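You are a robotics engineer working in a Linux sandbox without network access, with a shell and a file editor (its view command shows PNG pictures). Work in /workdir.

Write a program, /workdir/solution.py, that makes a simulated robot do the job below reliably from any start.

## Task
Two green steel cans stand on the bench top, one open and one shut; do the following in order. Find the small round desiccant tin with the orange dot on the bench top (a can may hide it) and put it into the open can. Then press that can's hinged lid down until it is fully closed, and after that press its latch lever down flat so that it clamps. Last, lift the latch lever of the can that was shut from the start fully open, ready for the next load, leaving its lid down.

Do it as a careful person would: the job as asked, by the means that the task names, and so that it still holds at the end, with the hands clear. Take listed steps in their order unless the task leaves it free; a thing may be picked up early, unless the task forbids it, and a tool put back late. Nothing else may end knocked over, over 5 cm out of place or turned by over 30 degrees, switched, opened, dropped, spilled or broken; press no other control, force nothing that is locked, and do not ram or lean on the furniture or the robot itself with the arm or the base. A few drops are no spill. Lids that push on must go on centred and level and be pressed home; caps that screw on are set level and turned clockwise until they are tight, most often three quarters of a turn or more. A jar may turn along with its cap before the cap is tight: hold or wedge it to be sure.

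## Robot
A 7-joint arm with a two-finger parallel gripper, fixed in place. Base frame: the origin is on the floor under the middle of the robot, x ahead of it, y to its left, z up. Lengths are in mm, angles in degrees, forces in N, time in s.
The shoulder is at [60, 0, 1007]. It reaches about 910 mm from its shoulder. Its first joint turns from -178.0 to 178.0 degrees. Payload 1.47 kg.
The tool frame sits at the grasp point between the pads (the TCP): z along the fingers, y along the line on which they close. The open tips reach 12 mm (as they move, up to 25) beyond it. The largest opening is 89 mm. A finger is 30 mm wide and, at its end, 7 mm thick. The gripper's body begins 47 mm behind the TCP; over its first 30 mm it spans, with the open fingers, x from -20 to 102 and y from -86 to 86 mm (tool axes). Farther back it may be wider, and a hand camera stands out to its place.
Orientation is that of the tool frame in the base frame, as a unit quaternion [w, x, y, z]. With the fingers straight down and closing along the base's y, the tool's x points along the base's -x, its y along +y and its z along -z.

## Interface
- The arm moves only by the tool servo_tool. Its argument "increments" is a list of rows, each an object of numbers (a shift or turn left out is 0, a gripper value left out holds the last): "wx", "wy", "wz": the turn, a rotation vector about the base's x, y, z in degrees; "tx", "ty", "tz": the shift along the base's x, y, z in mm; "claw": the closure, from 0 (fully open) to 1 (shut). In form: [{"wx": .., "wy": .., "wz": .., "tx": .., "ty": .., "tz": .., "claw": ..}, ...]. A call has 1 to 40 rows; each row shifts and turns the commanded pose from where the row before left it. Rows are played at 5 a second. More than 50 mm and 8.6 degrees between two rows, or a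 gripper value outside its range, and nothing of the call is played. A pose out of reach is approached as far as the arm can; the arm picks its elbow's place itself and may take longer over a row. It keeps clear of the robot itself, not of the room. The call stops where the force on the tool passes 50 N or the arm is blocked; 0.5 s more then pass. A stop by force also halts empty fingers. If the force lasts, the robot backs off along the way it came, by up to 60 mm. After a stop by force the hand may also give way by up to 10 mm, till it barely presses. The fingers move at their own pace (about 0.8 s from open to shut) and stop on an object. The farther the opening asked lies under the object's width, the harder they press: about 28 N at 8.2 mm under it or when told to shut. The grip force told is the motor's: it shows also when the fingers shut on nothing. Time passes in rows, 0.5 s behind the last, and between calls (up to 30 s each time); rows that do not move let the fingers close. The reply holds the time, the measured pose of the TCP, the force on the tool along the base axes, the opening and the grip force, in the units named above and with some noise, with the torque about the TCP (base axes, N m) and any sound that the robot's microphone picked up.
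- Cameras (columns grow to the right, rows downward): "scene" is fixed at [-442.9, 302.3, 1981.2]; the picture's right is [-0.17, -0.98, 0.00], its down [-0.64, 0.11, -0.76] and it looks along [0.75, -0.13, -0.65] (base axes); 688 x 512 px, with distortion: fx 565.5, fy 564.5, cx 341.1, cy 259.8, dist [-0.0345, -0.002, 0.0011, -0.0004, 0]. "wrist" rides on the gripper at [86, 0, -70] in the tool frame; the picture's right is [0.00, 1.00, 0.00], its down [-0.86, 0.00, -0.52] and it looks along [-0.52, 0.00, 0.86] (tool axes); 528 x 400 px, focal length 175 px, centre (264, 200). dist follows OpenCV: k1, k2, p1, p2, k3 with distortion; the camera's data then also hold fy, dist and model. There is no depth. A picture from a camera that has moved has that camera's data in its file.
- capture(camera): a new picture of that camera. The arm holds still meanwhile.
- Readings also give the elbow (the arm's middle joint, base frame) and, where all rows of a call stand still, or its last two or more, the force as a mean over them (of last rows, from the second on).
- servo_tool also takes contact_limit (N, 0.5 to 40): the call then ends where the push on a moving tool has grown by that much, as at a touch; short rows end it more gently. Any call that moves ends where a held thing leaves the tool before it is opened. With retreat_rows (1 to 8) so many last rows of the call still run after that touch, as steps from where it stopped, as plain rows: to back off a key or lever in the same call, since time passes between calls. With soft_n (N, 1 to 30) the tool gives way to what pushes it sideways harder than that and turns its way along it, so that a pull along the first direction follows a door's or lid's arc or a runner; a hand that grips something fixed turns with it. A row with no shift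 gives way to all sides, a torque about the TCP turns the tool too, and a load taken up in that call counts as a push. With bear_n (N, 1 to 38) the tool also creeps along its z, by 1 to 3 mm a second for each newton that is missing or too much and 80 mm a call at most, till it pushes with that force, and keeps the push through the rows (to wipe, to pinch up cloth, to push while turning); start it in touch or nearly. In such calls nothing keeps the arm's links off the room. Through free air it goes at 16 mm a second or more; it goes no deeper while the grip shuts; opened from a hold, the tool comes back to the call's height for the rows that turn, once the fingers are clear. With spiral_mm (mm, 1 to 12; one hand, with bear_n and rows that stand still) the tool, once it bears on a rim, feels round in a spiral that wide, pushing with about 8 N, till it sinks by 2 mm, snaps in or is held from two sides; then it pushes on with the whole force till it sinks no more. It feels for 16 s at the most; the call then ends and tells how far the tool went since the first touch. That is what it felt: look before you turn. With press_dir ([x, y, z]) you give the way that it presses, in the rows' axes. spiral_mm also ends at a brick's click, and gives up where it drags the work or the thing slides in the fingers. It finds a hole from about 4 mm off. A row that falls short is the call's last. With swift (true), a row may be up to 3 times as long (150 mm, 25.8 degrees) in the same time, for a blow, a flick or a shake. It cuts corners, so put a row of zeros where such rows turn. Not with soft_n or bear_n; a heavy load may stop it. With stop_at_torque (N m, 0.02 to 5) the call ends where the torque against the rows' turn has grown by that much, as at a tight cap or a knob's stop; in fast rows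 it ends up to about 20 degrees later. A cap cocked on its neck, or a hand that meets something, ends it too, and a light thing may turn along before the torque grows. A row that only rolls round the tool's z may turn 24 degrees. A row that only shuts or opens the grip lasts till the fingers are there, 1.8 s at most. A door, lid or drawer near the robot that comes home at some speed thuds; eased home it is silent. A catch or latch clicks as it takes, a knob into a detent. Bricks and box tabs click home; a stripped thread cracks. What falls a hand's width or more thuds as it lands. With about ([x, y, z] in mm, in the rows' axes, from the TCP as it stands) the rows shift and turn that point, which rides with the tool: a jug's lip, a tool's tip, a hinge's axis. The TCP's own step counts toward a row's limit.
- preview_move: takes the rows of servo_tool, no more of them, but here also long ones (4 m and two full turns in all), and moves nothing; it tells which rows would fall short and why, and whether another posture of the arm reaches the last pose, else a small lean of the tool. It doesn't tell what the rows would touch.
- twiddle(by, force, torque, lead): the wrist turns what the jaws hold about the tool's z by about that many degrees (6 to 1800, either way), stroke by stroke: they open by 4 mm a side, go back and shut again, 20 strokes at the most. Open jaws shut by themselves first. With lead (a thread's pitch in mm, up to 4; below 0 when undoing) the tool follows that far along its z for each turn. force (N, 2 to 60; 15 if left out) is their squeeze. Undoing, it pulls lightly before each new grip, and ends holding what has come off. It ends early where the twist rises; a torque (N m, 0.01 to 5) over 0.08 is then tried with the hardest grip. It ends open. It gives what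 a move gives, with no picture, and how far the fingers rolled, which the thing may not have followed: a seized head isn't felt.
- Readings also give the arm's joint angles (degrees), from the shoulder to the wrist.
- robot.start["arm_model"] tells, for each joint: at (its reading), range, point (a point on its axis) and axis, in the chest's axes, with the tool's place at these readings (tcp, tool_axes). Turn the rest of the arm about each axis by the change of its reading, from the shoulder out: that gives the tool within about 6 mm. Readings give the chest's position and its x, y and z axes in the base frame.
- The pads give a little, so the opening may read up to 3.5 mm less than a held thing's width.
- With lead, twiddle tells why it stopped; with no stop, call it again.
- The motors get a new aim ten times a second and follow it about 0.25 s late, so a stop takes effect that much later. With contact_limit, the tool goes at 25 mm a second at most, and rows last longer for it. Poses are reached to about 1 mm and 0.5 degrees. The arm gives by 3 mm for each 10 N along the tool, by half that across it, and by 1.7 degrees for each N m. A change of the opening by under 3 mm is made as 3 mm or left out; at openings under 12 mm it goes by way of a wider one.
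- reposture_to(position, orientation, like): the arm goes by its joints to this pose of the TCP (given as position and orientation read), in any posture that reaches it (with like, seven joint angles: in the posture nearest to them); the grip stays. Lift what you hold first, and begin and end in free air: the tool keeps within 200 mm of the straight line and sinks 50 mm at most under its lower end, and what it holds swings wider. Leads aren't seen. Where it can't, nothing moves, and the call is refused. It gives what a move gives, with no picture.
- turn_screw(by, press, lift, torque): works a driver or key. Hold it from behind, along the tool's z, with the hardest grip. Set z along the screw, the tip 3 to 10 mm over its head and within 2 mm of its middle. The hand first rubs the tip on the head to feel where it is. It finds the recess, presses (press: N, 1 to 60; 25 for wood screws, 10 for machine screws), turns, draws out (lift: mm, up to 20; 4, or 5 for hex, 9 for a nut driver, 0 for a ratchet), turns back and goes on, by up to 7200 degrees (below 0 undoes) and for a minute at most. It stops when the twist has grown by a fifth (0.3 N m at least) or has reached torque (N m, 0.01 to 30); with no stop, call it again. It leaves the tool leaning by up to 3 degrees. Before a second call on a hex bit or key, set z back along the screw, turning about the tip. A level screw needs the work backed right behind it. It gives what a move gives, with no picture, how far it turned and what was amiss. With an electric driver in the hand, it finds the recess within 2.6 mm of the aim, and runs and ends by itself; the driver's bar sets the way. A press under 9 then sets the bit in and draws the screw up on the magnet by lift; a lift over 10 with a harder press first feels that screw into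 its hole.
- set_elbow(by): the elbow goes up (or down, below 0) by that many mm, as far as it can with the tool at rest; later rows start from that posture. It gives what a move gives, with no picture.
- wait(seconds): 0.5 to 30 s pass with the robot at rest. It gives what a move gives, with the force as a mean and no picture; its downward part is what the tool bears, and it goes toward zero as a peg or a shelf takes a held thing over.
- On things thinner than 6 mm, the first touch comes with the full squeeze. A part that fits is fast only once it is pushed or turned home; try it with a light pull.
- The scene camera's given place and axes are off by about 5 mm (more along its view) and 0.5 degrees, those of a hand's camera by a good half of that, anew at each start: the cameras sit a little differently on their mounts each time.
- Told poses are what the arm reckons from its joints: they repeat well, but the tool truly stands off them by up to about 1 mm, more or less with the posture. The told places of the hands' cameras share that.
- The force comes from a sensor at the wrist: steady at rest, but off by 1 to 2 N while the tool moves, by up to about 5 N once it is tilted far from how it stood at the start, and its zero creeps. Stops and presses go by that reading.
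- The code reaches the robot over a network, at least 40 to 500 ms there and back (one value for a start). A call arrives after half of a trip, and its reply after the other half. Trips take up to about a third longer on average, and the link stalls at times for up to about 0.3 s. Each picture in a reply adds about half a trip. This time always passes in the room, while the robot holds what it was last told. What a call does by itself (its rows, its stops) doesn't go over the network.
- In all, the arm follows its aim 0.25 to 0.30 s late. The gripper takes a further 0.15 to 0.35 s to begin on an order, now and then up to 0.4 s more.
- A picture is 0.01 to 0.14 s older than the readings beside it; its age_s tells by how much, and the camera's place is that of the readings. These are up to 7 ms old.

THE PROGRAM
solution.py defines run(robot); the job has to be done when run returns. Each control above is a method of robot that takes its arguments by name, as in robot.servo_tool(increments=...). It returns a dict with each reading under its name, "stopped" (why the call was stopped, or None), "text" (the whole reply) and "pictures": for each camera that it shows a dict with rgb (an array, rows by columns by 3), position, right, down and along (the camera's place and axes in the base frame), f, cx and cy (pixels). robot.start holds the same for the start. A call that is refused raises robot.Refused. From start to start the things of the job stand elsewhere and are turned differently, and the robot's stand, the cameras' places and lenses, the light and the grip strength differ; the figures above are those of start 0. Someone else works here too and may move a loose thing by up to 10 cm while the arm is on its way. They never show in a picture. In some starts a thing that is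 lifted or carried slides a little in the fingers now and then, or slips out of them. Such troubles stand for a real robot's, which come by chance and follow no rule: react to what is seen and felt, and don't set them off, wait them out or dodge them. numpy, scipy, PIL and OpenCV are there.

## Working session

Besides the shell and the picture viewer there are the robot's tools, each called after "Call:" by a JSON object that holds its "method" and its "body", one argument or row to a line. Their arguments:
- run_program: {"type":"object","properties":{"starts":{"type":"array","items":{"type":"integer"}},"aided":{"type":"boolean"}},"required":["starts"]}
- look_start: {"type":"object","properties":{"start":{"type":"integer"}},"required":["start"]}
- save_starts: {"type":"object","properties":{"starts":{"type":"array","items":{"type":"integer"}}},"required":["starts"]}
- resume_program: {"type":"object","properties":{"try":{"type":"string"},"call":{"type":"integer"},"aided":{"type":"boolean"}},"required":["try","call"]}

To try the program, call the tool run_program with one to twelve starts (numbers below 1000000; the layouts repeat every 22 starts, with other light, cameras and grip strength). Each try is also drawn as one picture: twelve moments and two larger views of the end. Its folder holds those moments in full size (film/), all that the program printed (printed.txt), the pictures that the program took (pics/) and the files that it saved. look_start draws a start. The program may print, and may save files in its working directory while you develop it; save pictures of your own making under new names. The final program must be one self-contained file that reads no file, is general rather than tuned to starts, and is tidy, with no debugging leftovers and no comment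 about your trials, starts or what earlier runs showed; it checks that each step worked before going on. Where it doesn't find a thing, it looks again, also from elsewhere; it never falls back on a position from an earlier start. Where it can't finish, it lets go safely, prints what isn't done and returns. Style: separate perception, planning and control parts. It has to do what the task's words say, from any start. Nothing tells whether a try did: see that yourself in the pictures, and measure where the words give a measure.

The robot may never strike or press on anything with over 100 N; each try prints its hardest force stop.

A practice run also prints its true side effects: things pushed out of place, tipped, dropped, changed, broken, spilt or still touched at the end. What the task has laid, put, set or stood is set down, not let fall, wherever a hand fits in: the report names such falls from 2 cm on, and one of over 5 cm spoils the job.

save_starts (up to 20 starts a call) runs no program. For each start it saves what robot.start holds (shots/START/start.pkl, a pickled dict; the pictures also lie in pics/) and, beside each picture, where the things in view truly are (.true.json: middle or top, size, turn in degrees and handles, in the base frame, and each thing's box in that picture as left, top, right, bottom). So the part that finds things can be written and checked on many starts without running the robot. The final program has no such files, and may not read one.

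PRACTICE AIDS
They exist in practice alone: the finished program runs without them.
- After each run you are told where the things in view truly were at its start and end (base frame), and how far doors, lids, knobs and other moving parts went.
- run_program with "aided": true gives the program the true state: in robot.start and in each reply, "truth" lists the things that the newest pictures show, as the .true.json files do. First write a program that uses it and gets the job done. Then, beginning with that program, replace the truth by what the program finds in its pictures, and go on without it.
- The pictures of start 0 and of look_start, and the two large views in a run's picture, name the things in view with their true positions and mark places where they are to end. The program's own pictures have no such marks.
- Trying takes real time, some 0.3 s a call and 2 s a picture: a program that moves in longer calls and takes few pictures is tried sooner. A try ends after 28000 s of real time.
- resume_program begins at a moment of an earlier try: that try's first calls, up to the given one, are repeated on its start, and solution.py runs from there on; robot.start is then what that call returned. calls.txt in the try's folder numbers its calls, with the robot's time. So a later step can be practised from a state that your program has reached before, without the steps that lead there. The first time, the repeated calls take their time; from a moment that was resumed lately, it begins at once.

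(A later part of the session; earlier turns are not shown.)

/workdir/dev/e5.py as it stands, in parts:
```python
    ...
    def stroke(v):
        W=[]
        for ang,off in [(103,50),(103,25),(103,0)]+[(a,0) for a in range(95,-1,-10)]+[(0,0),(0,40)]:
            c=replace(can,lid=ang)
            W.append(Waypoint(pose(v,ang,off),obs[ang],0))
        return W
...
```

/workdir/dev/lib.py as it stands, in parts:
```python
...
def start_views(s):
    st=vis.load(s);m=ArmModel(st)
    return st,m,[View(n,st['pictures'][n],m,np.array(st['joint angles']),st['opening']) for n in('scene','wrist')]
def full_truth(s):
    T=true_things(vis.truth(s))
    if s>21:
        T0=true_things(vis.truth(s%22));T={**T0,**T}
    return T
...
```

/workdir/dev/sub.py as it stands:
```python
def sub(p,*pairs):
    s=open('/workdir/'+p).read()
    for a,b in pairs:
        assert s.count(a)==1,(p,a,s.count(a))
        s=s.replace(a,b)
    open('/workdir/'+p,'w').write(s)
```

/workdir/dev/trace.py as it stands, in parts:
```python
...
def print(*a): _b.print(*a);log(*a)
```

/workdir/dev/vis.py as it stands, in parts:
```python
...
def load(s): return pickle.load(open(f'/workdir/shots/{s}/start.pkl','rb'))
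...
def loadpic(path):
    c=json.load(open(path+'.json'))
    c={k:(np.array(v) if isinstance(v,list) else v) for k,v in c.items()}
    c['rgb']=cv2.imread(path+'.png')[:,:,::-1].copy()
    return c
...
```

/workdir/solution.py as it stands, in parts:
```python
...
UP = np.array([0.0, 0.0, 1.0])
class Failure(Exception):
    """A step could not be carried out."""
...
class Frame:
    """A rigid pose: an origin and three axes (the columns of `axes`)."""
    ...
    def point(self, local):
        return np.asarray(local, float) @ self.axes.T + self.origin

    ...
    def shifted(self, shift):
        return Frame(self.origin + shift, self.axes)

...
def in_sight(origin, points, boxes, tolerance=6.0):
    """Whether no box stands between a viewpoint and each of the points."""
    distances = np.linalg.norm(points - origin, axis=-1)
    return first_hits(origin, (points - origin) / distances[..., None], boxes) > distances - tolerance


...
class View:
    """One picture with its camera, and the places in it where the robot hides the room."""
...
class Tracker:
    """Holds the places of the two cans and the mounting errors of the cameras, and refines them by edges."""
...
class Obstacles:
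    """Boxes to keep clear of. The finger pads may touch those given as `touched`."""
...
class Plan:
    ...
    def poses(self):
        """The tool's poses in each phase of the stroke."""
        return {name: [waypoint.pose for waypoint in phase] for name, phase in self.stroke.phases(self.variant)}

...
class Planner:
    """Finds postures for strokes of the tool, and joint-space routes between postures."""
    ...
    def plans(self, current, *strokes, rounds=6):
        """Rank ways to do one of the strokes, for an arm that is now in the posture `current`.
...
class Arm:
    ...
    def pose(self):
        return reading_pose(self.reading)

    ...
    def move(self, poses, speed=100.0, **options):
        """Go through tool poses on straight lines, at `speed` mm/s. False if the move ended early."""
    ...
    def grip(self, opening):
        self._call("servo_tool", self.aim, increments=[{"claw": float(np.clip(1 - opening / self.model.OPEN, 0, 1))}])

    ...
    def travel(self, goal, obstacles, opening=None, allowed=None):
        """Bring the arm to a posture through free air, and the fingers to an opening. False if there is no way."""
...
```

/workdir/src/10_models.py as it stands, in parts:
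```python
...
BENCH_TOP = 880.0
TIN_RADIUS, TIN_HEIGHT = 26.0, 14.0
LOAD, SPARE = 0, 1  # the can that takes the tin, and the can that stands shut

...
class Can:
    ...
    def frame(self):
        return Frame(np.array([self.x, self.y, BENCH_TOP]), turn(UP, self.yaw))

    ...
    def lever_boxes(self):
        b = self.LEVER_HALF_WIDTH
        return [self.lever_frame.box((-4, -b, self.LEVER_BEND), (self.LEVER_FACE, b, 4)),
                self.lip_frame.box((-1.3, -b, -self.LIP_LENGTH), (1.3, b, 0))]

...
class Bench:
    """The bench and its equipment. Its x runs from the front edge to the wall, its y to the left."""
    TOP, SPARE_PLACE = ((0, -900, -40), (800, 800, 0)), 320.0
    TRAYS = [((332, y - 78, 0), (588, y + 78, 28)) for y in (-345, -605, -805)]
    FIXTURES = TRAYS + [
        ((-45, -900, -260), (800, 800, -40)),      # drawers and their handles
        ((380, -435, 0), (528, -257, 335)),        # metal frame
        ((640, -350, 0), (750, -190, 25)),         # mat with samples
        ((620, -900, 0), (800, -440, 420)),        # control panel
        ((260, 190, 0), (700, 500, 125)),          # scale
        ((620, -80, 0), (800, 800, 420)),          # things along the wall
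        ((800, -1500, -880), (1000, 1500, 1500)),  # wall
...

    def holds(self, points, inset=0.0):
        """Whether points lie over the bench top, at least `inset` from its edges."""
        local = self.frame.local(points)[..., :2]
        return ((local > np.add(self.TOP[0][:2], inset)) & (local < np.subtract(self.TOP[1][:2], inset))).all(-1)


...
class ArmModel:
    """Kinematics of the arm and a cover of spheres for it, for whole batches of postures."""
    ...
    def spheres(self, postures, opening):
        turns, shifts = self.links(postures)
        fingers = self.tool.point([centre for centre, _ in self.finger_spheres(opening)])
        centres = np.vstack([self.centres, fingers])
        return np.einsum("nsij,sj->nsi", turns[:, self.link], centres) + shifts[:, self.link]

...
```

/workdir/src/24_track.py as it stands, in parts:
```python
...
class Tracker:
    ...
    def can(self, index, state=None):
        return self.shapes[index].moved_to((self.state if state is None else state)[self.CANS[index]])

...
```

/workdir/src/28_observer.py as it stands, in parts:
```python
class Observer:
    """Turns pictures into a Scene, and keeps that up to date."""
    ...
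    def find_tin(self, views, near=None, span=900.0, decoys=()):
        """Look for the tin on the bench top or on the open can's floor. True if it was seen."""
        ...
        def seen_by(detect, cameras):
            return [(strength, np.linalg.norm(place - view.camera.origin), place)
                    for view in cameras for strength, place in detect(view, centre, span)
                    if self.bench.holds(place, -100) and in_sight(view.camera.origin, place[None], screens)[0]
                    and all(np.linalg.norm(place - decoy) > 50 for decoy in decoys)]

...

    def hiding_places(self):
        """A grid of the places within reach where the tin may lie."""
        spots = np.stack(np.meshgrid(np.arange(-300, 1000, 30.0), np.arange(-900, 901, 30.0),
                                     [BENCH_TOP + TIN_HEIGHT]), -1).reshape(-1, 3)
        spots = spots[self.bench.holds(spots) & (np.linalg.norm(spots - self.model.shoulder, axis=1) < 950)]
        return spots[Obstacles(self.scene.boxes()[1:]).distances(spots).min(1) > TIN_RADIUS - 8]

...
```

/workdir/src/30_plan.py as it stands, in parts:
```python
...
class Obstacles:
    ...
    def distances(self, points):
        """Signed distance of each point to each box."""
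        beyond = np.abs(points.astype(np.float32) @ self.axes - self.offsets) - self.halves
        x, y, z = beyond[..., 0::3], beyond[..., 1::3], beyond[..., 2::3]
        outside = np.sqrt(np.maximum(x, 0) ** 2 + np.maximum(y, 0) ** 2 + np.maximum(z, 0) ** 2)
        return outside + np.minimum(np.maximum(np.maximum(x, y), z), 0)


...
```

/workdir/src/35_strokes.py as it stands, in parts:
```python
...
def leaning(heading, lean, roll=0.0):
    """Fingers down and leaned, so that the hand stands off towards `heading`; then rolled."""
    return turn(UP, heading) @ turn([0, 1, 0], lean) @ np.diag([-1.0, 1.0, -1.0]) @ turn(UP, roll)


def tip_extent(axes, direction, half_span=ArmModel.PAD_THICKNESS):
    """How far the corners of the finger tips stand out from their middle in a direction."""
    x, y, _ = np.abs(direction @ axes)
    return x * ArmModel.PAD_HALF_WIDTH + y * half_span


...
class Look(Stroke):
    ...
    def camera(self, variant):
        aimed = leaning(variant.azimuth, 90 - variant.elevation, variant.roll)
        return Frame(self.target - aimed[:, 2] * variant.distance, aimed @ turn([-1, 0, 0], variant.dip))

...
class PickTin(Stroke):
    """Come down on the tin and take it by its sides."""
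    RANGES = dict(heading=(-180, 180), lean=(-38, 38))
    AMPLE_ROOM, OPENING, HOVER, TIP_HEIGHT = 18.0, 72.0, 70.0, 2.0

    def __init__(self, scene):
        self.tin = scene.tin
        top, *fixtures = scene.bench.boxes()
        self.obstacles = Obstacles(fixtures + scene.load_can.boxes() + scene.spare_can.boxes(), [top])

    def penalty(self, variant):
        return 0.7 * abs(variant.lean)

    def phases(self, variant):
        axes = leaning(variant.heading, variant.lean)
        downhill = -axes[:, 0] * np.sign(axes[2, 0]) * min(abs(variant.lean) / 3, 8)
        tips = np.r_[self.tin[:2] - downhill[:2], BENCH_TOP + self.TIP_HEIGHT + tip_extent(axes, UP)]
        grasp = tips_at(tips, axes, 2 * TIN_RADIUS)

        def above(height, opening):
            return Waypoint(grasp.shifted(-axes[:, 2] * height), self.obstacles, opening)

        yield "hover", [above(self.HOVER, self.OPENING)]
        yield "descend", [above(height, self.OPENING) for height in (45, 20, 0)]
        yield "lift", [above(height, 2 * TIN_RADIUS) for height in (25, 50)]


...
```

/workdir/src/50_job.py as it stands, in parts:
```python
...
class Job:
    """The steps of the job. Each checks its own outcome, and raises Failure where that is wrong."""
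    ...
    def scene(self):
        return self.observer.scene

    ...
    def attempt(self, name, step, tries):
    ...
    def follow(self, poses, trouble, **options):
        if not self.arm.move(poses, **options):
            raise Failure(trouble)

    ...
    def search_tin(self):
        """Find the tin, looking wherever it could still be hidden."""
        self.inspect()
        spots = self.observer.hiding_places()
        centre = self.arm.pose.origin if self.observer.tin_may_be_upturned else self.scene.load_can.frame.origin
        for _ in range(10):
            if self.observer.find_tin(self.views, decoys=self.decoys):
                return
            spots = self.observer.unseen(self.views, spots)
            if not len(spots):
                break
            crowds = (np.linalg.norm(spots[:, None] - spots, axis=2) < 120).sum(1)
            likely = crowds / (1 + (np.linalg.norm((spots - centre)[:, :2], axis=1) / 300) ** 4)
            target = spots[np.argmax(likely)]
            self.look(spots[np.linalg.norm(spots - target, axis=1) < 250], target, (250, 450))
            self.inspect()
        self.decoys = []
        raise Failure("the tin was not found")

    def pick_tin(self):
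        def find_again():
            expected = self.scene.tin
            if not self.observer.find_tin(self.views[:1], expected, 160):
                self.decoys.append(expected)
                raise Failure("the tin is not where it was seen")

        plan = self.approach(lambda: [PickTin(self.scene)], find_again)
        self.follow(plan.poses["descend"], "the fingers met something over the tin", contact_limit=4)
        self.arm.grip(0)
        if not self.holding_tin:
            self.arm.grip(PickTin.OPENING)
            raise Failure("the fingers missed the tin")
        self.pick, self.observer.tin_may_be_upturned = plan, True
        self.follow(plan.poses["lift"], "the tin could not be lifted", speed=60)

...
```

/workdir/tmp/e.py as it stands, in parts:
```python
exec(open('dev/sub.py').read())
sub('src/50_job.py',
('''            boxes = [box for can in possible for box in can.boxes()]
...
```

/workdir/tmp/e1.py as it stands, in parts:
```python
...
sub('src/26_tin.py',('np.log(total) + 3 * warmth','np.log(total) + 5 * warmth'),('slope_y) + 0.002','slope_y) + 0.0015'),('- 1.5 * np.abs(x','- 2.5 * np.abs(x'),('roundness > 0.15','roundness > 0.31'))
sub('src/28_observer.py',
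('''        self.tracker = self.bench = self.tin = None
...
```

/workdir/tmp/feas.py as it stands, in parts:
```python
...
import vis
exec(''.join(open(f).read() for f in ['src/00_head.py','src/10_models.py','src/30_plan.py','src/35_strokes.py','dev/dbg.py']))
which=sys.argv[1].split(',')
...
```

```bash
cd /workdir && cp -r src tmp/src_v1 && sed -i 's/tin_may_be_upturned/tin_may_have_fallen/g' src/*.py && python3 - <<'E'
exec(open('dev/sub.py').read())
sub('src/10_models.py',
('''    TOP, SPARE_PLACE = ((0, -900, -40), (800, 800, 0)), 320.0
''','''    TOP, SPARE_PLACE = ((0, -900, -40), (800, 800, 0)), 320.0
'''),
('''    def holds(self, points, inset=0.0):
''','''    def tray_gaps(self, points):
        """How far points lie sideways from the nearest tray; below zero over one."""
        local = self.frame.local(points)[..., None, :2]
        low, high = np.swapaxes(self.TRAYS, 0, 1)[..., :2]
        beyond = np.maximum(low - local, local - high)
        return (np.linalg.norm(np.maximum(beyond, 0), axis=-1) + np.minimum(beyond.max(-1), 0)).min(-1)

    def holds(self, points, inset=0.0):
'''),
('TIN_RADIUS, TIN_HEIGHT = 26.0, 14.0\n','TIN_RADIUS, TIN_HEIGHT, TRAY_HEIGHT = 26.0, 14.0, 28.0\n'),
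('(588, y + 78, 28))','(588, y + 78, TRAY_HEIGHT))'))
sub('src/28_observer.py',
('''            return [(strength, np.linalg.norm(place - view.camera.origin), place)
                    for view in cameras for strength, place in detect(view, centre, span)
                    if self.bench.holds(place, -100) and in_sight(view.camera.origin, place[None], screens)[0]
''','''            found = [(strength, view.camera.origin, self._propped_up(place, view.camera.origin))
                     for view in cameras for strength, place in detect(view, centre, span)]
            return [(strength, np.linalg.norm(place - origin), place) for strength, origin, place in found
                    if self.bench.holds(place, -100) and in_sight(origin, place[None], screens)[0]
'''),
('''    def hiding_places(self):
''','''    def _propped_up(self, place, viewpoint):
        """A fallen tin that seems to overlap a tray leans or lies on it, and so is nearer to the camera."""
        gap = self.bench.tray_gaps(place)
        if not self.tin_may_have_fallen or gap > TIN_RADIUS - 4:
            return place
        rise = TRAY_HEIGHT * np.interp(gap, [-TIN_RADIUS, TIN_RADIUS], [1, 0.45])
        return place + (viewpoint - place) * rise / (viewpoint[2] - place[2])

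    def hiding_places(self):
'''))
sub('src/35_strokes.py',
('''    """Come down on the tin and take it by its sides."""
''','''    """Come down on the tin and take it by its sides. Where a tray props it up, the pads may land on that tray."""
'''),
('''        self.tin = scene.tin
        top, *fixtures = scene.bench.boxes()
        self.obstacles = Obstacles(fixtures + scene.load_can.boxes() + scene.spare_can.boxes(), [top])

    def penalty(self, variant):
        return 0.7 * abs(variant.lean)
''','''        self.tin, self.bench = scene.tin, scene.bench
        self.propped = self.tin[2] > BENCH_TOP + TIN_HEIGHT + 1
        self.ground = max(BENCH_TOP, self.tin[2] - TIN_HEIGHT - 10)
        boxes, touched = scene.boxes(), 1 + len(Bench.TRAYS) * self.propped
        self.obstacles = Obstacles(boxes[touched:], boxes[:touched])

    def penalty(self, variant):
        if not self.propped:
            return 0.7 * abs(variant.lean)
        pads = Frame(self.tin, leaning(variant.heading, 0)).point([(0, side * self.OPENING / 2, 0) for side in (1, -1)])
        return 0.7 * abs(variant.lean) - np.clip(self.bench.tray_gaps(pads).min(), -20, 20)
'''),
('BENCH_TOP + self.TIP_HEIGHT + tip_extent(axes, UP)]','self.ground + self.TIP_HEIGHT + tip_extent(axes, UP)]'))
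sub('src/50_job.py',
('''        self.follow(plan.poses["descend"], "the fingers met something over the tin", contact_limit=4)
        self.arm.grip(0)
''','''        if not self.arm.move(plan.poses["descend"], contact_limit=4):
            if not plan.stroke.propped or self.arm.pose.origin[2] > plan.poses["descend"][-1].origin[2] + 20:
                raise Failure("the fingers met something over the tin")
            self.arm.move([self.arm.aim.shifted(UP * 1.5)])
        self.arm.grip(0)
'''))
E
cat > dev/drop.py <<'E'


# ---- development only: let the tin go at a tray once, to practise the recovery
_place=Job.place_tin
def _drop(self):
    if getattr(self,'dropped',False): return _place(self)
    self.dropped=True
    rnd=np.random.default_rng(int(abs(self.arm.posture).sum()*10))
    class D(PickTin): OPENING=72.0
    for k in range(12):
        x=rnd.choice([338,345,330,375]);y=rnd.choice([-605,-805,-345])+rnd.uniform(-50,50)
        t=self.scene.bench.frame.point([x,y,45]);s=PickTin(replace(self.scene,tin=t))
        pl=[p for p in self.planner.plans(self.arm.posture,s,rounds=1) if abs(p.variant.lean)<15 and p.room>8]
        if pl and self.arm.travel(pl[0].posture,Obstacles(self.scene.boxes())):
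            self.arm.move(pl[0].poses['descend'][:2]);self.arm.grip(72);print('DROP',x,round(y),t.round())
            raise Failure('dropped on purpose')
    print('no drop');return _place(self)
Job.place_tin=_drop
def _stop(self): raise SystemExit
def _co(self):
    ok=all(self.attempt(n,s,t) for n,s,t in[("finding the two cans", self.find_cans, 6),("open", self.open_load_can, 6),("tin", self.load_tin, 8)])
    print('tin loaded',ok)
Job.carry_out=_co
E
./mk.sh && cat dev/drop.py >> solution.py && python3 -m py_compile solution.py && cat > tmp/t17.py <<'E'
exec(open('dev/lib.py').read())
st,m,V=start_views(19);T=full_truth(19);P=Planner(m);q=np.array(st['joint angles'])
o=Observer(m);o.tracker=Tracker([T['open'],T['shut']]);o.bench=Bench(T['shut']);o.tin_may_have_fallen=True
for n in('041','053'):
    v=View('wrist',vis.loadpic(f'runs/041_start1009/pics/{n}_wrist'),m,q,88)
    print(o.find_tin([v]),o.tin);pl=P.plans(q,PickTin(o.scene));print(len(pl),pl and (pl[0].variant,pl[0].room))
E
python3 tmp/t17.py
```

```text
True [674.9 324.4 907.9]
174 (namespace(heading=70.20135686390681, lean=-4.462315534671586), 5.136706352233887)
True [677.3 322.5 910.4]
272 (namespace(heading=69.95900979002553, lean=-4.1705384561275025), 7.433521270751953)
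```

Call:
{"method": "run_program", "body": {
  "starts": [1000,1001,1004,1011,1016,1020]
}}

```text
start 1000: the program ran to its end; ended at 112 s after 54 calls; force stops 0; side effects: none; picture: runs/043_start1000/film.png
truly, at the start (base frame, mm): orange-dot desiccant tin middle [526.0, -494.0, 887.0], turned -110.0 degrees; waiting unmarked steel can top [465.0, -58.0, 883.0], turned 161.0 degrees; can lid middle [527.0, 122.0, 1209.0], turned to 103.0 degrees (shut 0.0, open 103.0); can latch middle [537.0, 152.0, 1401.0], turned to 70.0 degrees (shut 0.0, open 70.0); can latch middle [510.0, 200.0, 1022.0], turned to -0.0 degrees (shut 0.0, open 70.0); waiting unmarked steel can middle [464.0, -62.0, 971.0], turned 161.0 degrees; can lid middle [668.0, 200.0, 1066.0], turned to -0.0 degrees (shut 0.0, open 103.0)
truly, at the end (base frame, mm): orange-dot desiccant tin middle [477.0, -39.0, 891.0], turned 26.0 degrees; waiting unmarked steel can top [465.0, -58.0, 883.0], turned 161.0 degrees; can lid middle [527.0, 122.0, 1209.0], turned to 103.0 degrees (shut 0.0, open 103.0); can latch middle [535.0, 147.0, 1401.0], turned to 62.7 degrees (shut 0.0, open 70.0); can latch middle [510.0, 200.0, 1022.0], turned to -0.0 degrees (shut 0.0, open 70.0); waiting unmarked steel can middle [464.0, -62.0, 971.0], turned 161.0 degrees; brass cartridge middle [692.0, -150.0, 897.0], turned 3.0 degrees; metal frame middle [800.0, -150.0, 1045.0], turned -90.0 degrees; brass cartridge middle [714.0, -150.0, 897.0], turned 3.0 degrees; can lid middle [668.0, 200.0, 1066.0], turned to -0.0 degrees (shut 0.0, open 103.0); brass cartridge middle [735.0, -150.0, 897.0], turned 3.0 degrees; brass cartridge middle [757.0, -150.0, 897.0], turned 3.0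 degrees; lot 2210 steel can middle [665.0, 200.0, 971.0], turned 90.0 degrees; brass cartridge middle [779.0, -150.0, 897.0], turned 3.0 degrees; brass cartridge middle [800.0, -150.0, 897.0], turned 3.0 degrees; full wooden tray middle [800.0, -150.0, 897.0], turned -90.0 degrees
truly, parts that move: can lid turns from 0 (shut) to 103 (open) degrees: 103 at the start, 103 to 103 on the way, 103 at the end; can latch turns from 0 (shut) to 70 (open) degrees: 70 at the start, 62.7 to 70 on the way, 62.7 at the end; can latch turns from 0 (shut) to 70 (open) degrees: -0 at the start, -0 to -0 on the way, -0 at the end; can lid turns from 0 (shut) to 103 (open) degrees: -0 at the start, -0 to -0 on the way, -0 at the end; can lid turns from 0 (shut) to 103 (open) degrees: 103 at the start, 103 to 103 on the way, 103 at the end; bench scale tare button slides from 0 (shut) to 2 (open) mm: -0 at the start, -0 to -0 on the way, -0 at the end; reset button slides from 0 (shut) to 4 (open) mm: -0 at the start, -0 to -0 on the way, -0 at the end; counter zero button slides from 0 (shut) to 4 (open) mm: -0 at the start, -0 to -0 on the way, -0 at the end
DROP 330 -385 [ 682. -184.  925.]
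While tin: dropped on purpose
tin loaded True
refused 0

start 1001: the program ran to its end; ended at 125 s after 56 calls; force stops 0; side effects: none; picture: runs/043_start1001/film.png
truly, at the start (base frame, mm): orange-dot desiccant tin middle [667.0, -129.0, 887.0], turned 36.0 degrees; can lid middle [454.0, 93.0, 1209.0], turned to 103.0 degrees (shut 0.0, open 103.0); can latch middle [461.0, 62.0, 1401.0], turned to 70.0 degrees (shut 0.0, open 70.0); can latch middle [220.0, 502.0, 1022.0], turned to -0.0 degrees (shut 0.0, open 70.0); waiting unmarked steel can middle [409.0, 283.0, 971.0], turned 13.0 degrees
truly, at the end (base frame, mm): orange-dot desiccant tin middle [393.0, 330.0, 891.0], turned -96.0 degrees; waiting unmarked steel can top [410.0, 279.0, 883.0], turned 13.0 degrees; can lid middle [454.0, 93.0, 1209.0], turned to 103.0 degrees (shut 0.0, open 103.0); can latch middle [461.0, 62.0, 1401.0], turned to 70.0 degrees (shut 0.0, open 70.0); can latch middle [220.0, 502.0, 1022.0], turned to -0.0 degrees (shut 0.0, open 70.0); waiting unmarked steel can middle [409.0, 283.0, 971.0], turned 13.0 degrees; metal frame middle [672.0, 460.0, 1045.0], turned -45.0 degrees; brass cartridge middle [595.0, 383.0, 897.0], turned 48.0 degrees; brass cartridge middle [611.0, 398.0, 897.0], turned 48.0 degrees; can lid middle [331.0, 614.0, 1066.0], turned to -0.0 degrees (shut 0.0, open 103.0); brass cartridge middle [626.0, 414.0, 897.0], turned 48.0 degrees; brass cartridge middle [641.0, 429.0, 897.0], turned 48.0 degrees; lot 2210 steel can middle [329.0, 612.0, 971.0], turned 135.0 degrees; brass cartridge middle [657.0, 444.0, 897.0], turned 48.0 degrees; brass cartridge middle [672.0, 460.0, 897.0], turned 48.0 degrees; full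 wooden tray middle [672.0, 459.0, 897.0], turned -45.0 degrees
truly, parts that move: can lid turns from 0 (shut) to 103 (open) degrees: 103 at the start, 103 to 103 on the way, 103 at the end; can latch turns from 0 (shut) to 70 (open) degrees: 70 at the start, 70 to 70 on the way, 70 at the end; can latch turns from 0 (shut) to 70 (open) degrees: -0 at the start, -0 to -0 on the way, -0 at the end; can lid turns from 0 (shut) to 103 (open) degrees: 103 at the start, 103 to 103 on the way, 103 at the end; can lid turns from 0 (shut) to 103 (open) degrees: -0 at the start, -0 to -0 on the way, -0 at the end; right bench drawer slides from 0 (shut) to 360 (open) mm: 0 at the start, 0 to 0 on the way, 0 at the end
DROP 330 -313 [559. 398. 925.]
While tin: dropped on purpose
tin loaded True
refused 1

start 1004: the program ran to its end; ended at 103 s after 46 calls; force stops 0; side effects: none; picture: runs/043_start1004/film.png
truly, at the start (base frame, mm): orange-dot desiccant tin middle [629.0, -66.0, 887.0], turned 66.0 degrees; waiting unmarked steel can top [370.0, 233.0, 883.0], turned 160.0 degrees; can lid middle [434.0, 412.0, 1209.0], turned to 103.0 degrees (shut 0.0, open 103.0); can latch middle [445.0, 442.0, 1401.0], turned to 70.0 degrees (shut 0.0, open 70.0); can latch middle [184.0, 467.0, 1022.0], turned to -0.0 degrees (shut 0.0, open 70.0); waiting unmarked steel can middle [368.0, 228.0, 971.0], turned 160.0 degrees
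truly, at the end (base frame, mm): orange-dot desiccant tin middle [371.0, 221.0, 891.0], turned -3.0 degrees; waiting unmarked steel can top [370.0, 233.0, 883.0], turned 160.0 degrees; can lid middle [434.0, 412.0, 1209.0], turned to 103.0 degrees (shut 0.0, open 103.0); can latch middle [445.0, 442.0, 1401.0], turned to 70.0 degrees (shut 0.0, open 70.0); waiting unmarked steel can middle [368.0, 228.0, 971.0], turned 160.0 degrees; metal frame middle [636.0, 424.0, 1045.0], turned -45.0 degrees; brass cartridge middle [560.0, 348.0, 897.0], turned 48.0 degrees; brass cartridge middle [575.0, 363.0, 897.0], turned 48.0 degrees; can lid middle [296.0, 579.0, 1066.0], turned to -0.0 degrees (shut 0.0, open 103.0); brass cartridge middle [591.0, 378.0, 897.0], turned 48.0 degrees; brass cartridge middle [606.0, 394.0, 897.0], turned 48.0 degrees; brass cartridge middle [621.0, 409.0, 897.0], turned 48.0 degrees; lot 2210 steel can middle [294.0, 577.0, 971.0], turned 135.0 degrees; brass cartridge middle [636.0, 424.0, 897.0], turned 48.0 degrees; full wooden tray middle [636.0, 424.0, 897.0], turned -45.0 degrees; brass cartridge middle [652.0, 440.0, 897.0], turned 48.0 degrees
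truly, parts that move: can lid turns from 0 (shut) to 103 (open) degrees: 103 at the start, 103 to 103 on the way, 103 at the end; can latch turns from 0 (shut) to 70 (open) degrees: 70 at the start, 70 to 70 on the way, 70 at the end; can latch turns from 0 (shut) to 70 (open) degrees: -0 at the start, -0 to -0 on the way, -0 at the end; can lid turns from 0 (shut) to 103 (open) degrees: 103 at the start, 103 to 103 on the way, 103 at the end; can lid turns from 0 (shut) to 103 (open) degrees: -0 at the start, -0 to -0 on the way, -0 at the end; right bench drawer slides from 0 (shut) to 360 (open) mm: 0 at the start, 0 to 0 on the way, 0 at the end; can latch turns from 0 (shut) to 70 (open) degrees: 70 at the start, 70 to 70 on the way, 70 at the end
DROP 330 -384 [575. 316. 925.]
While tin: dropped on purpose
tin loaded True
refused 0

start 1011: the program ran to its end; ended at 426 s after 250 calls; force stops 0; side effects: none; picture: runs/043_start1011/film.png
truly, at the start (base frame, mm): orange-dot desiccant tin middle [587.0, -18.0, 887.0], turned -7.0 degrees; waiting unmarked steel can top [438.0, 214.0, 883.0], turned 55.0 degrees; can lid middle [595.0, 105.0, 1209.0], turned to 103.0 degrees (shut 0.0, open 103.0); can latch middle [621.0, 87.0, 1401.0], turned to 70.0 degrees (shut 0.0, open 70.0); can latch middle [255.0, 467.0, 1022.0], turned to -0.0 degrees (shut 0.0, open 70.0); waiting unmarked steel can middle [435.0, 216.0, 971.0], turned 55.0 degrees
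truly, at the end (base frame, mm): orange-dot desiccant tin middle [623.0, 346.0, 917.0], turned -59.0 degrees; waiting unmarked steel can top [438.0, 214.0, 883.0], turned 55.0 degrees; can lid middle [595.0, 105.0, 1209.0], turned to 103.0 degrees (shut 0.0, open 103.0); can latch middle [621.0, 87.0, 1401.0], turned to 70.0 degrees (shut 0.0, open 70.0); can latch middle [255.0, 467.0, 1022.0], turned to -0.0 degrees (shut 0.0, open 70.0); can lid middle [366.0, 579.0, 1066.0], turned to -0.0 degrees (shut 0.0, open 103.0); lot 2210 steel can middle [365.0, 577.0, 971.0], turned 135.0 degrees; metal frame middle [707.0, 424.0, 1045.0], turned -45.0 degrees; brass cartridge middle [677.0, 394.0, 897.0], turned 48.0 degrees; brass cartridge middle [707.0, 424.0, 897.0], turned 48.0 degrees; brass cartridge middle [646.0, 363.0, 897.0], turned 48.0 degrees; brass cartridge middle [738.0, 455.0, 897.0], turned 48.0 degrees; case gauge middle [672.0, 813.0, 950.0], turned -45.0 degrees; full wooden tray middle [707.0, 424.0, 897.0], turned -45.0 degrees; brass cartridge middle [768.0, 485.0, 897.0], turned 48.0 degrees; brass cartridge middle [692.0, 409.0, 897.0], turned 48.0 degrees
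truly, parts that move: can lid turns from 0 (shut) to 103 (open) degrees: 103 at the start, 103 to 103 on the way, 103 at the end; can latch turns from 0 (shut) to 70 (open) degrees: 70 at the start, 70 to 70 on the way, 70 at the end; can latch turns from 0 (shut) to 70 (open) degrees: -0 at the start, -0 to -0 on the way, -0 at the end; can lid turns from 0 (shut) to 103 (open) degrees: 103 at the start, 103 to 103 on the way, 103 at the end; can lid turns from 0 (shut) to 103 (open) degrees: -0 at the start, -0 to -0 on the way, -0 at the end; bench scale tare button slides from 0 (shut) to 2 (open) mm: -0 at the start, -0 to -0 on the way, -0 at the end; right bench drawer slides from 0 (shut) to 360 (open) mm: 0 at the start, 0 to 0 on the way, 0 at the end; can latch turns from 0 (shut) to 70 (open) degrees: 70 at the start, 70 to 70 on the way, 70 at the end
While tin: the fingers missed the tin
DROP 330 -345 [621. 343. 925.]
While tin: dropped on purpose
While tin: the tin is not where it was seen
While tin: the tin was not found
While tin: the tin is not where it was seen
While tin: the tin was not found
While tin: the tin is not where it was seen
While tin: the tin was not found
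tin loaded False
refused 2

start 1016: the program ran to its end; ended at 148 s after 78 calls; force stops 0; side effects: none; picture: runs/043_start1016/film.png
truly, at the start (base frame, mm): orange-dot desiccant tin middle [741.0, -222.0, 887.0], turned 14.0 degrees; can lid middle [289.0, 272.0, 1209.0], turned to 103.0 degrees (shut 0.0, open 103.0); can latch middle [267.0, 295.0, 1401.0], turned to 70.0 degrees (shut 0.0, open 70.0); can latch middle [220.0, 432.0, 1022.0], turned to -0.0 degrees (shut 0.0, open 70.0); waiting unmarked steel can middle [421.0, 129.0, 971.0], turned -137.0 degrees
truly, at the end (base frame, mm): orange-dot desiccant tin middle [433.0, 118.0, 891.0], turned 135.0 degrees; waiting unmarked steel can top [418.0, 132.0, 883.0], turned -137.0 degrees; can lid middle [289.0, 272.0, 1209.0], turned to 103.0 degrees (shut 0.0, open 103.0); can latch middle [267.0, 295.0, 1401.0], turned to 70.0 degrees (shut 0.0, open 70.0); can latch middle [220.0, 432.0, 1022.0], turned to -0.0 degrees (shut 0.0, open 70.0); waiting unmarked steel can middle [421.0, 129.0, 971.0], turned -137.0 degrees; brass cartridge middle [595.0, 313.0, 897.0], turned 48.0 degrees; metal frame middle [672.0, 389.0, 1045.0], turned -45.0 degrees; brass cartridge middle [611.0, 328.0, 897.0], turned 48.0 degrees; brass cartridge middle [626.0, 343.0, 897.0], turned 48.0 degrees; brass cartridge middle [796.0, 145.0, 893.0], turned 48.0 degrees; brass cartridge middle [780.0, 129.0, 893.0], turned 48.0 degrees; brass cartridge middle [641.0, 358.0, 897.0], turned 48.0 degrees; brass cartridge middle [656.0, 374.0, 897.0], turned 48.0 degrees; brass cartridge middle [826.0, 175.0, 893.0], turned 48.0 degrees; brass cartridge middle [811.0, 160.0, 893.0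], turned 48.0 degrees
truly, parts that move: can lid turns from 0 (shut) to 103 (open) degrees: 103 at the start, 103 to 103 on the way, 103 at the end; can latch turns from 0 (shut) to 70 (open) degrees: 70 at the start, 70 to 70 on the way, 70 at the end; can latch turns from 0 (shut) to 70 (open) degrees: -0 at the start, -0 to -0 on the way, -0 at the end; can lid turns from 0 (shut) to 103 (open) degrees: 103 at the start, 103 to 103 on the way, 103 at the end; can lid turns from 0 (shut) to 103 (open) degrees: -0 at the start, -0 to -0 on the way, -0 at the end
While tin: the tin is not where it was seen
DROP 330 -611 [774. 124. 925.]
While tin: dropped on purpose
tin loaded True
refused 0

start 1020: the program ran to its end; ended at 180 s after 87 calls; force stops 0; side effects: none; picture: runs/043_start1020/film.png
truly, at the start (base frame, mm): orange-dot desiccant tin middle [598.0, -278.0, 887.0], turned -136.0 degrees; waiting unmarked steel can top [575.0, -19.0, 883.0], turned -142.0 degrees; can lid middle [458.0, 132.0, 1209.0], turned to 103.0 degrees (shut 0.0, open 103.0); can latch middle [439.0, 156.0, 1401.0], turned to 70.0 degrees (shut 0.0, open 70.0); can latch middle [610.0, 450.0, 1022.0], turned to -0.0 degrees (shut 0.0, open 70.0); waiting unmarked steel can middle [578.0, -23.0, 971.0], turned -142.0 degrees
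truly, at the end (base frame, mm): orange-dot desiccant tin middle [567.0, -8.0, 891.0], turned -11.0 degrees; waiting unmarked steel can top [575.0, -19.0, 883.0], turned -142.0 degrees; can lid middle [458.0, 132.0, 1209.0], turned to 103.0 degrees (shut 0.0, open 103.0); can latch middle [439.0, 156.0, 1401.0], turned to 70.0 degrees (shut 0.0, open 70.0); can latch middle [610.0, 450.0, 1022.0], turned to -0.0 degrees (shut 0.0, open 70.0); waiting unmarked steel can middle [578.0, -23.0, 971.0], turned -142.0 degrees; brass cartridge middle [792.0, 100.0, 897.0], turned 3.0 degrees; metal frame middle [900.0, 100.0, 1045.0], turned -90.0 degrees; brass cartridge middle [792.0, -160.0, 893.0], turned 3.0 degrees; brass cartridge middle [814.0, -160.0, 893.0], turned 3.0 degrees; brass cartridge middle [835.0, 100.0, 897.0], turned 3.0 degrees; brass cartridge middle [814.0, 100.0, 897.0], turned 3.0 degrees; brass cartridge middle [835.0, -160.0, 893.0], turned 3.0 degrees; brass cartridge middle [857.0, -160.0, 893.0], turned 3.0 degrees; brass cartridge middle [857.0, 100.0, 897.0], turned 3.0 degrees; brass cartridge middle [878.0, 100.0, 897.0], turned 3.0 degrees
truly, parts that move: can lid turns from 0 (shut) to 103 (open) degrees: 103 at the start, 103 to 103 on the way, 103 at the end; can latch turns from 0 (shut) to 70 (open) degrees: 70 at the start, 70 to 70 on the way, 70 at the end; can latch turns from 0 (shut) to 70 (open) degrees: -0 at the start, -0 to -0 on the way, -0 at the end; can lid turns from 0 (shut) to 103 (open) degrees: 103 at the start, 103 to 103 on the way, 103 at the end; can lid turns from 0 (shut) to 103 (open) degrees: -0 at the start, -0 to -0 on the way, -0 at the end
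While tin: the fingers missed the tin
While tin: the tin could not be lifted
While tin: the tin could not be lifted
DROP 338 -623 [ 788. -174.  925.]
While tin: dropped on purpose
tin loaded True
refused 0
```

```bash
cd /workdir && grep -n "find_tin\|While\|DROP\|PickTin" runs/043_start1011/trace.txt | cut -c1-170 | sed -n 1,32p; echo; cut -c1-200 runs/043_start1000/trace.txt | sed -n '/DROP/,$p'
```

```text
11:  find_tin True [588.3 -19.5 894. ]
12:  plans 421 0.4s PickTin headi=122 lean=-3 room 19.0 score 71 [115, -39, -98, 97, -37, 79, 81]
21:  find_tin True [587.5 -18.6 894. ]
22:  adjust PickTin headi=122 lean=-3 room 18.6 score 78 [115, -38, -99, 98, -36, 79, 80]
27:While tin: the fingers missed the tin
30:  find_tin True [687.7 -22.1 894. ]
31:  plans 383 0.4s PickTin headi=79 lean=0 room 20.0 score 76 [144, -45, -123, 70, -36, 84, 117]
35:  find_tin True [686.9 -22.  894. ]
36:  adjust PickTin headi=78 lean=-0 room 20.8 score 80 [143, -45, -121, 70, -38, 84, 119]
41:  plans 154 0.3s PickTin headi=63 lean=-36 room 21.0 score 25 [147, -60, -111, 66, -29, 57, 135]
44:  plans 101 0.3s PickTin headi=12 lean=-17 room 12.5 score 18 [38, 20, -5, 91, -6, 53, -156]
56:DROP 330 -345 [621. 343. 925.]
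57:While tin: dropped on purpose
60:  find_tin False [686.9 -22.  894. ]
65:  find_tin True [626. 350. 919.]
66:  plans 433 1.6s PickTin headi=21 lean=-19 room 7.3 score 7 [4, 23, 35, 94, -23, 50, -154]
72:  find_tin False [626. 350. 919.]
73:While tin: the tin is not where it was seen
75:  find_tin False [626. 350. 919.]
81:  find_tin False [626. 350. 919.]
88:  find_tin False [626. 350. 919.]
93:  find_tin False [626. 350. 919.]
109:  find_tin False [626. 350. 919.]
116:  find_tin False [626. 350. 919.]
125:  find_tin False [626. 350. 919.]
130:  find_tin False [626. 350. 919.]
135:  find_tin False [626. 350. 919.]
143:  find_tin False [626. 350. 919.]
150:While tin: the tin was not found
152:  find_tin True [625.5 350.5 919.2]
153:  plans 330 1.9s PickTin headi=21 lean=-19 room 6.6 score -1 [-12, 31, 58, 93, -39, 56, -145]
159:  find_tin False [625.5 350.5 919.2]

DROP 330 -385 [ 682. -184.  925.]
While tin: dropped on purpose
#30 servo t60 [ 665.5 -177.4  995.7] F [-0.3 -0.3 -0.1] op 71.6 0.1 q [119, -32, -121, 89, -35, 63, -152]   []
  follow 1.7s  [ 465.7  -58.3 -108.6] lid 103 +-1.1 [671.9 200.2 180. ] lid 0 +-1.1 cam [ 1.3  0.2 -3. ]
  find_tin True [ 692.6 -183.2  922. ]
  plans 731 1.7s PickTin headi=17 lean=-22 room 9.5 score 19 [16, 26, -46, 93, 39, 58, 120]
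#33 repos t68 [ 592.9 -256.5 1174.6] F [-0.2 -0.2 -0.2] op 71.6 0.2 q [73, -10, -92, 93, -14, 58, -43]  dq 2  []
#34 repos t71 [ 574.4 -323.8 1097.3] F [-0.2 -0.2 -0.1] op 71.6 0.2 q [26, 13, -63, 97, 10, 53, 65]  dq 2  []
#35 repos t72 [ 625.2 -258.5 1048.7] F [ 0.   0.3 -0.2] op 71.6 0.1 q [21, 19, -54, 95, 25, 55, 92]  dq 1  []
#36 repos t74 [ 666.2 -190.8  991.5] F [-0.2  0.7 -0.5] op 71.6 0.0 q [16, 26, -46, 93, 39, 58, 120]  dq 0  []
  follow 2.0s  [ 466.   -58.2 -108.5] lid 103 +-1.1 [ 671.8  200.9 -179.9] lid 0 +-1.1 cam [ 1.4  0.  -2.8]
  find_tin True [ 693.2 -181.7  922. ]
  adjust PickTin headi=17 lean=-22 room 9.4 score 30 [16, 26, -46, 93, 39, 57, 120]
#39 servo t78 [ 666.6 -190.   991.7] F [-0.2  0.  -0.2] op 71.6 0.1 q [16, 26, -46, 93, 39, 58, 120]   []
#40 servo t81 [ 689.3 -183.1  933.4] F [-0.5  0.6  1.9] op 71.6 0.2 q [13, 32, -42, 92, 45, 52, 117]  ['stopped in row 6: the force on the tool changed by as much a'] []
#41 servo t82 [ 689.2 -183.   934.3] F [ 0.  -0.2 -0.1] op 71.6 0.0 q [13, 32, -42, 92, 45, 53, 117]   []
#42 servo t84 [ 689.5 -182.9  937.9] F [-1.3  0.4  3.7] op 51.1 28.2 q [13, 32, -42, 92, 45, 53, 118]   []
#43 servo t86 [ 674.2 -187.3  973.2] F [-0.1  0.1 -0.8] op 50.8 27.7 q [15, 28, -44, 93, 41, 56, 119]   []
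  plans 400 0.6s PlaceTin along=-36 end=180 side=1 slant=29 pitch=13 room 9.0 score 65 [5, -14, -21, 104, 8, 88, 64]
#44 repos t88 [ 616.1 -131.1 1122.9] F [-0.2  0.1 -0.4] op 50.8 27.7 q [8, 4, -32, 96, 31, 65, 83]  dq 0  []
#45 repos t90 [ 457.4  -82.4 1136.8] F [ 0.   0.2 -0.8] op 50.8 27.7 q [5, -14, -21, 104, 8, 89, 64]  dq 0  []
  follow 2.3s  [ 465.5  -58.3 -108.4] lid 103 +-0.7 [ 670.6  201.2 -179.8] lid 0 +-1.0 cam [ 1.3 -0.1 -3. ]
  adjust PlaceTin along=-36 end=180 side=1 slant=29 pitch=13 room 9.0 score 69 [5, -14, -21, 104, 8, 88, 64]
#48 servo t94 [ 457.6  -81.3 1136.5] F [ 0.  -0.1 -0.4] op 50.8 27.5 q [5, -14, -21, 104, 8, 88, 64]   []
#49 servo t103 [472.6 -36.8 936.5] F [-0.1  0.1 -0.6] op 50.8 27.4 q [6, -10, -17, 134, 12, 55, 62]   []
#50 servo t105 [473.8 -33.6 922.2] F [ 0.   0.2 -0.4] op 50.8 27.4 q [7, -9, -17, 135, 14, 52, 61]  ['stopped in row 8: the force on the tool changed by as much a'] []
#51 servo t107 [473.9 -33.7 922.4] F [-0.1  0.  -0.3] op 57.7 0.0 q [7, -9, -17, 135, 14, 52, 61]   []
#52 servo t111 [ 457.5  -81.8 1136. ] F [ 0.2  0.1 -0.3] op 57.7 0.1 q [3, -14, -19, 104, 9, 88, 64]   []
  follow 2.5s  [ 465.5  -58.3 -108.3] lid 103 +-0.7 [ 670.3  201.2 -179.7] lid 0 +-1.0 cam [ 1.2 -0.1 -3.1]
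  find_tin True [478.3 -36.6 894. ]
tin loaded True
refused 0
```

View /workdir/runs/043_start1000/film.png

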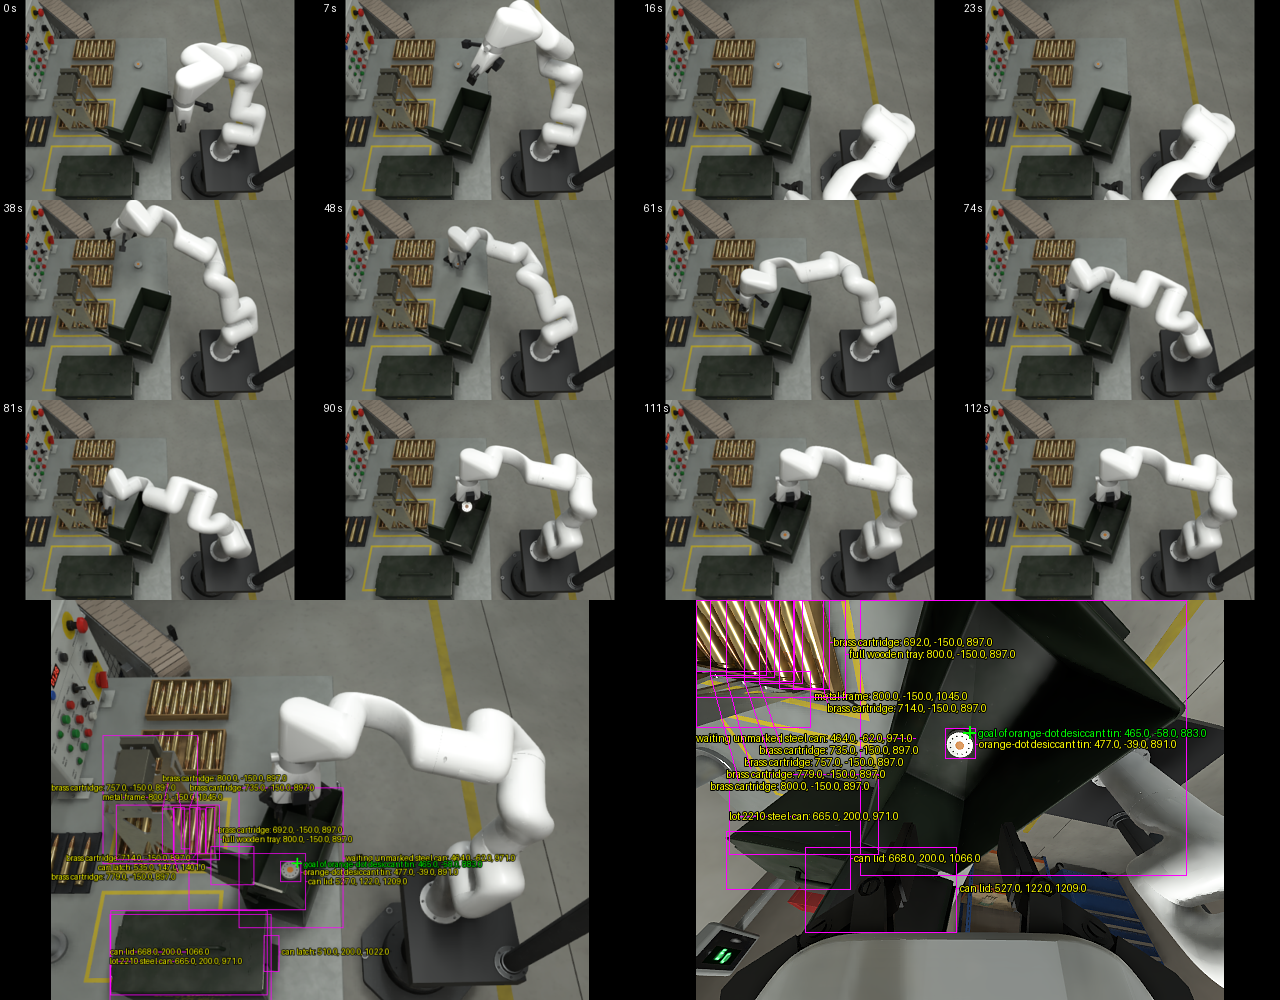

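```bash
cd /workdir && cut -c1-190 runs/043_start1000/trace.txt | sed -n '1,/DROP/p'; cat > tmp/t18.py <<'E'
exec(open('dev/lib.py').read())
import re
run=sys.argv[1];s=int(run.split('start')[1])%22
R,st=pickle.load(open(f'runs/{run}/rec.pkl','rb'));st['pictures']={'wrist':vis.loadpic(f'runs/{run}/pics/000_wrist')}
m=ArmModel(st);T=full_truth(s);can=T['open'];print(can)
O=Obstacles(can.lever_boxes());q0=np.array(st['joint angles'])
for l in open(f'runs/{run}/trace.txt'):
    g=re.search(r'^#(\d+).* op ([\d.-]+) [\d.-]+ q \[([^\]]*)\]',l)
    if g:
        q=np.array(list(map(float,g.group(3).split(','))));Q=np.linspace(q0,q,40);q0=q
        d=O.distances(m.spheres(Q,float(g.group(2)))).min(2)-m.radii
        i,j=np.unravel_index(d.argmin(),d.shape)
        if d.min()<80: print(g.group(1),round(float(d.min())),'share',i,'sphere',j,'link',m.link[j])
E
python3 tmp/t18.py 043_start1000
```

```text
  find_cans 1.2s 6 [ 469.5  -59.9 -108.9] lid 103 +-4.5 [675.5 198.3 180. ] lid 0 +-5.0 cam [ 0.8  1.  -1.5]
  plans 316 0.6s Look dista=360 eleva=72 azimu=-100 roll=-154 dip=12 room 159.8 score 58 [82, -44, -38, 73, -41, 118, 59]
#1 repos t6 [ 407.5 -106.2 1329.5] F [-0.1 -0.1 -0.4] op 88.7 0.1 q [77, -42, -40, 74, -37, 115, 56]  dq 5  []
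  find_cans 3.1s 4 [ 466.   -58.7 -108.9] lid 103 +-1.0 [ 671.4  199.5 -179.9] lid 0 +-1.8 cam [ 1.8 -0.3 -3.3]
  plans 167 0.4s Look dista=334 eleva=48 azimu=141 roll=64 dip=30 room 94.6 score 53 [101, 12, -51, 79, -35, 92, 62]
#4 repos t12 [ 440.4  -61.9 1377.5] F [ 0.1 -0.2 -0.5] op 88.7 0.1 q [82, -42, -48, 66, -17, 104, 81]  dq 3  []
#5 repos t14 [ 362.8  275.5 1356.5] F [-0.8  0.4 -0.6] op 88.7 0.0 q [98, -22, -31, 76, -27, 96, 68]  dq 7  []
#6 repos t15 [ 469.5  318.4 1210.2] F [-0.6 -0.1 -0.3] op 88.7 0.0 q [102, 12, -52, 79, -34, 92, 62]  dq 2  []
  find_cans 3.7s 4 [ 465.9  -58.5 -108.8] lid 103 +-0.6 [ 671.4  200.2 -179.9] lid 0 +-0.8 cam [ 1.5 -0.1 -3. ]
  follow 2.9s  [ 465.8  -58.4 -108.8] lid 103 +-0.8 [ 671.8  200.2 -180. ] lid 0 +-0.9 cam [ 1.4  0.  -3. ]
  follow 2.3s  [ 465.7  -58.4 -108.8] lid 103 +-0.8 [671.9 200.3 180. ] lid 0 +-0.9 cam [ 1.3  0.1 -3. ]
  find_tin True [ 528.5 -495.6  894. ]
  plans 389 0.3s PickTin headi=-75 lean=-4 room 34.4 score 68 [117, -47, -147, 54, -26, 82, -141]
#11 servo t28 [ 469.3  318.7 1210.4] F [-0.4 -0.2 -0.1] op 71.9 0.0 q [102, 12, -52, 79, -34, 92, 62]   []
#12 repos t32 [ 557.4   79.3 1659.9] F [ 0.1 -0.9  0.2] op 71.9 0.2 q [106, 2, -96, 49, -20, 42, -82]  dq 6  []
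#13 repos t33 [ 622.8 -140.4 1550.4] F [-0.5 -0.5 -0.5] op 71.9 0.1 q [113, -10, -111, 51, -24, 52, -96]  dq 1  []
#14 repos t34 [ 638.4 -235.  1470.5] F [-0.4 -0.2  0.5] op 71.9 0.1 q [112, -18, -112, 51, -28, 58, -102]  dq 5  []
#15 repos t35 [ 640.9 -317.6 1379.6] F [-0.4 -0.4  0.1] op 71.9 0.0 q [113, -23, -120, 52, -27, 62, -110]  dq 3  []
#16 repos t36 [ 631.7 -384.4 1279.3] F [ 0.6  0.  -0.3] op 71.9 0.0 q [114, -30, -126, 52, -28, 68, -117]  dq 3  []
#17 repos t38 [ 607.8 -436.4 1175.4] F [-0.6  0.1  0.4] op 71.9 0.1 q [114, -36, -129, 53, -30, 73, -124]  dq 6  []
#18 repos t39 [ 572.8 -471.8 1073.1] F [ 0.   0.  -0.6] op 71.9 0.0 q [115, -42, -136, 53, -29, 78, -132]  dq 4  []
#19 repos t40 [ 551.7 -483.3 1022.7] F [0. 0. 0.] op 71.9 0.1 q [114, -45, -137, 54, -31, 81, -135]  dq 7  []
#20 repos t41 [ 526.9 -490.7  975.8] F [-0.7 -0.5  0.1] op 71.9 0.2 q [116, -47, -144, 54, -28, 82, -140]  dq 3  []
  follow 1.6s  [ 465.8  -58.4 -108.7] lid 103 +-1.0 [671.9 200.2 180. ] lid 0 +-1.1 cam [ 1.3  0.1 -3. ]
  find_tin True [ 526.6 -494.7  894. ]
  adjust PickTin headi=-76 lean=-4 room 34.3 score 76 [116, -47, -144, 54, -28, 83, -139]
#23 servo t44 [ 525.2 -490.6  974.1] F [-0.1  0.   0. ] op 71.9 0.0 q [116, -47, -144, 54, -28, 83, -139]   []
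#24 servo t48 [ 526.4 -494.3  905.5] F [-0.1 -0.1  0. ] op 71.9 0.0 q [114, -49, -145, 63, -29, 73, -137]   []
#25 servo t50 [ 526.5 -494.3  905.3] F [-0.1  0.1  0.1] op 52.1 27.6 q [114, -49, -145, 63, -29, 73, -137]   []
#26 servo t52 [ 526.  -491.4  954.6] F [ 0.  -0.1 -0.6] op 52.1 28.2 q [115, -48, -143, 57, -29, 80, -138]   []
  plans 0 0.1s None
  plans 245 0.3s PickTin headi=-42 lean=-21 room 29.0 score 43 [135, -46, -147, 58, -33, 63, -153]
  plans 223 0.2s PickTin headi=-44 lean=-21 room 29.0 score 42 [135, -48, -149, 54, -32, 64, -154]
  plans 154 0.3s PickTin headi=15 lean=-22 room 12.0 score 35 [132, -20, -149, 96, 3, 48, 142]
  plans 0 0.2s None
  plans 60 0.2s PickTin headi=141 lean=38 room 18.4 score 7 [-49, 46, 9, 64, -5, 33, -3]
  plans 0 0.1s None
  plans 66 0.3s PickTin headi=14 lean=-21 room 10.5 score 12 [11, 16, -28, 100, 23, 49, 138]
  plans 167 0.3s PickTin headi=1 lean=-19 room 15.2 score 45 [21, 23, -47, 96, 30, 53, 142]
#27 repos t56 [ 665.8 -176.5  996.3] F [-0.6 -0.5 -0.7] op 52.1 27.9 q [120, -32, -121, 88, -35, 63, -152]  dq 2  []
#28 servo t57 [ 677.1 -181.4  947.9] F [-0.2 -0.2 -0.3] op 51.5 28.1 q [122, -37, -124, 90, -40, 58, -149]   []
#29 servo t59 [ 676.5 -182.2  947.6] F [-0.1  0.1 -0.4] op 71.6 0.0 q [121, -37, -124, 90, -40, 58, -149]   []
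DROP 330 -385 [ 682. -184.  925.]
Can(x=np.float64(465.4650566950572), y=np.float64(-57.745166409803076), yaw=251.0, lid=103.0, lever=70.0)
5 44 share 20 sphere 66 link 6
12 29 share 22 sphere 46 link 6
```

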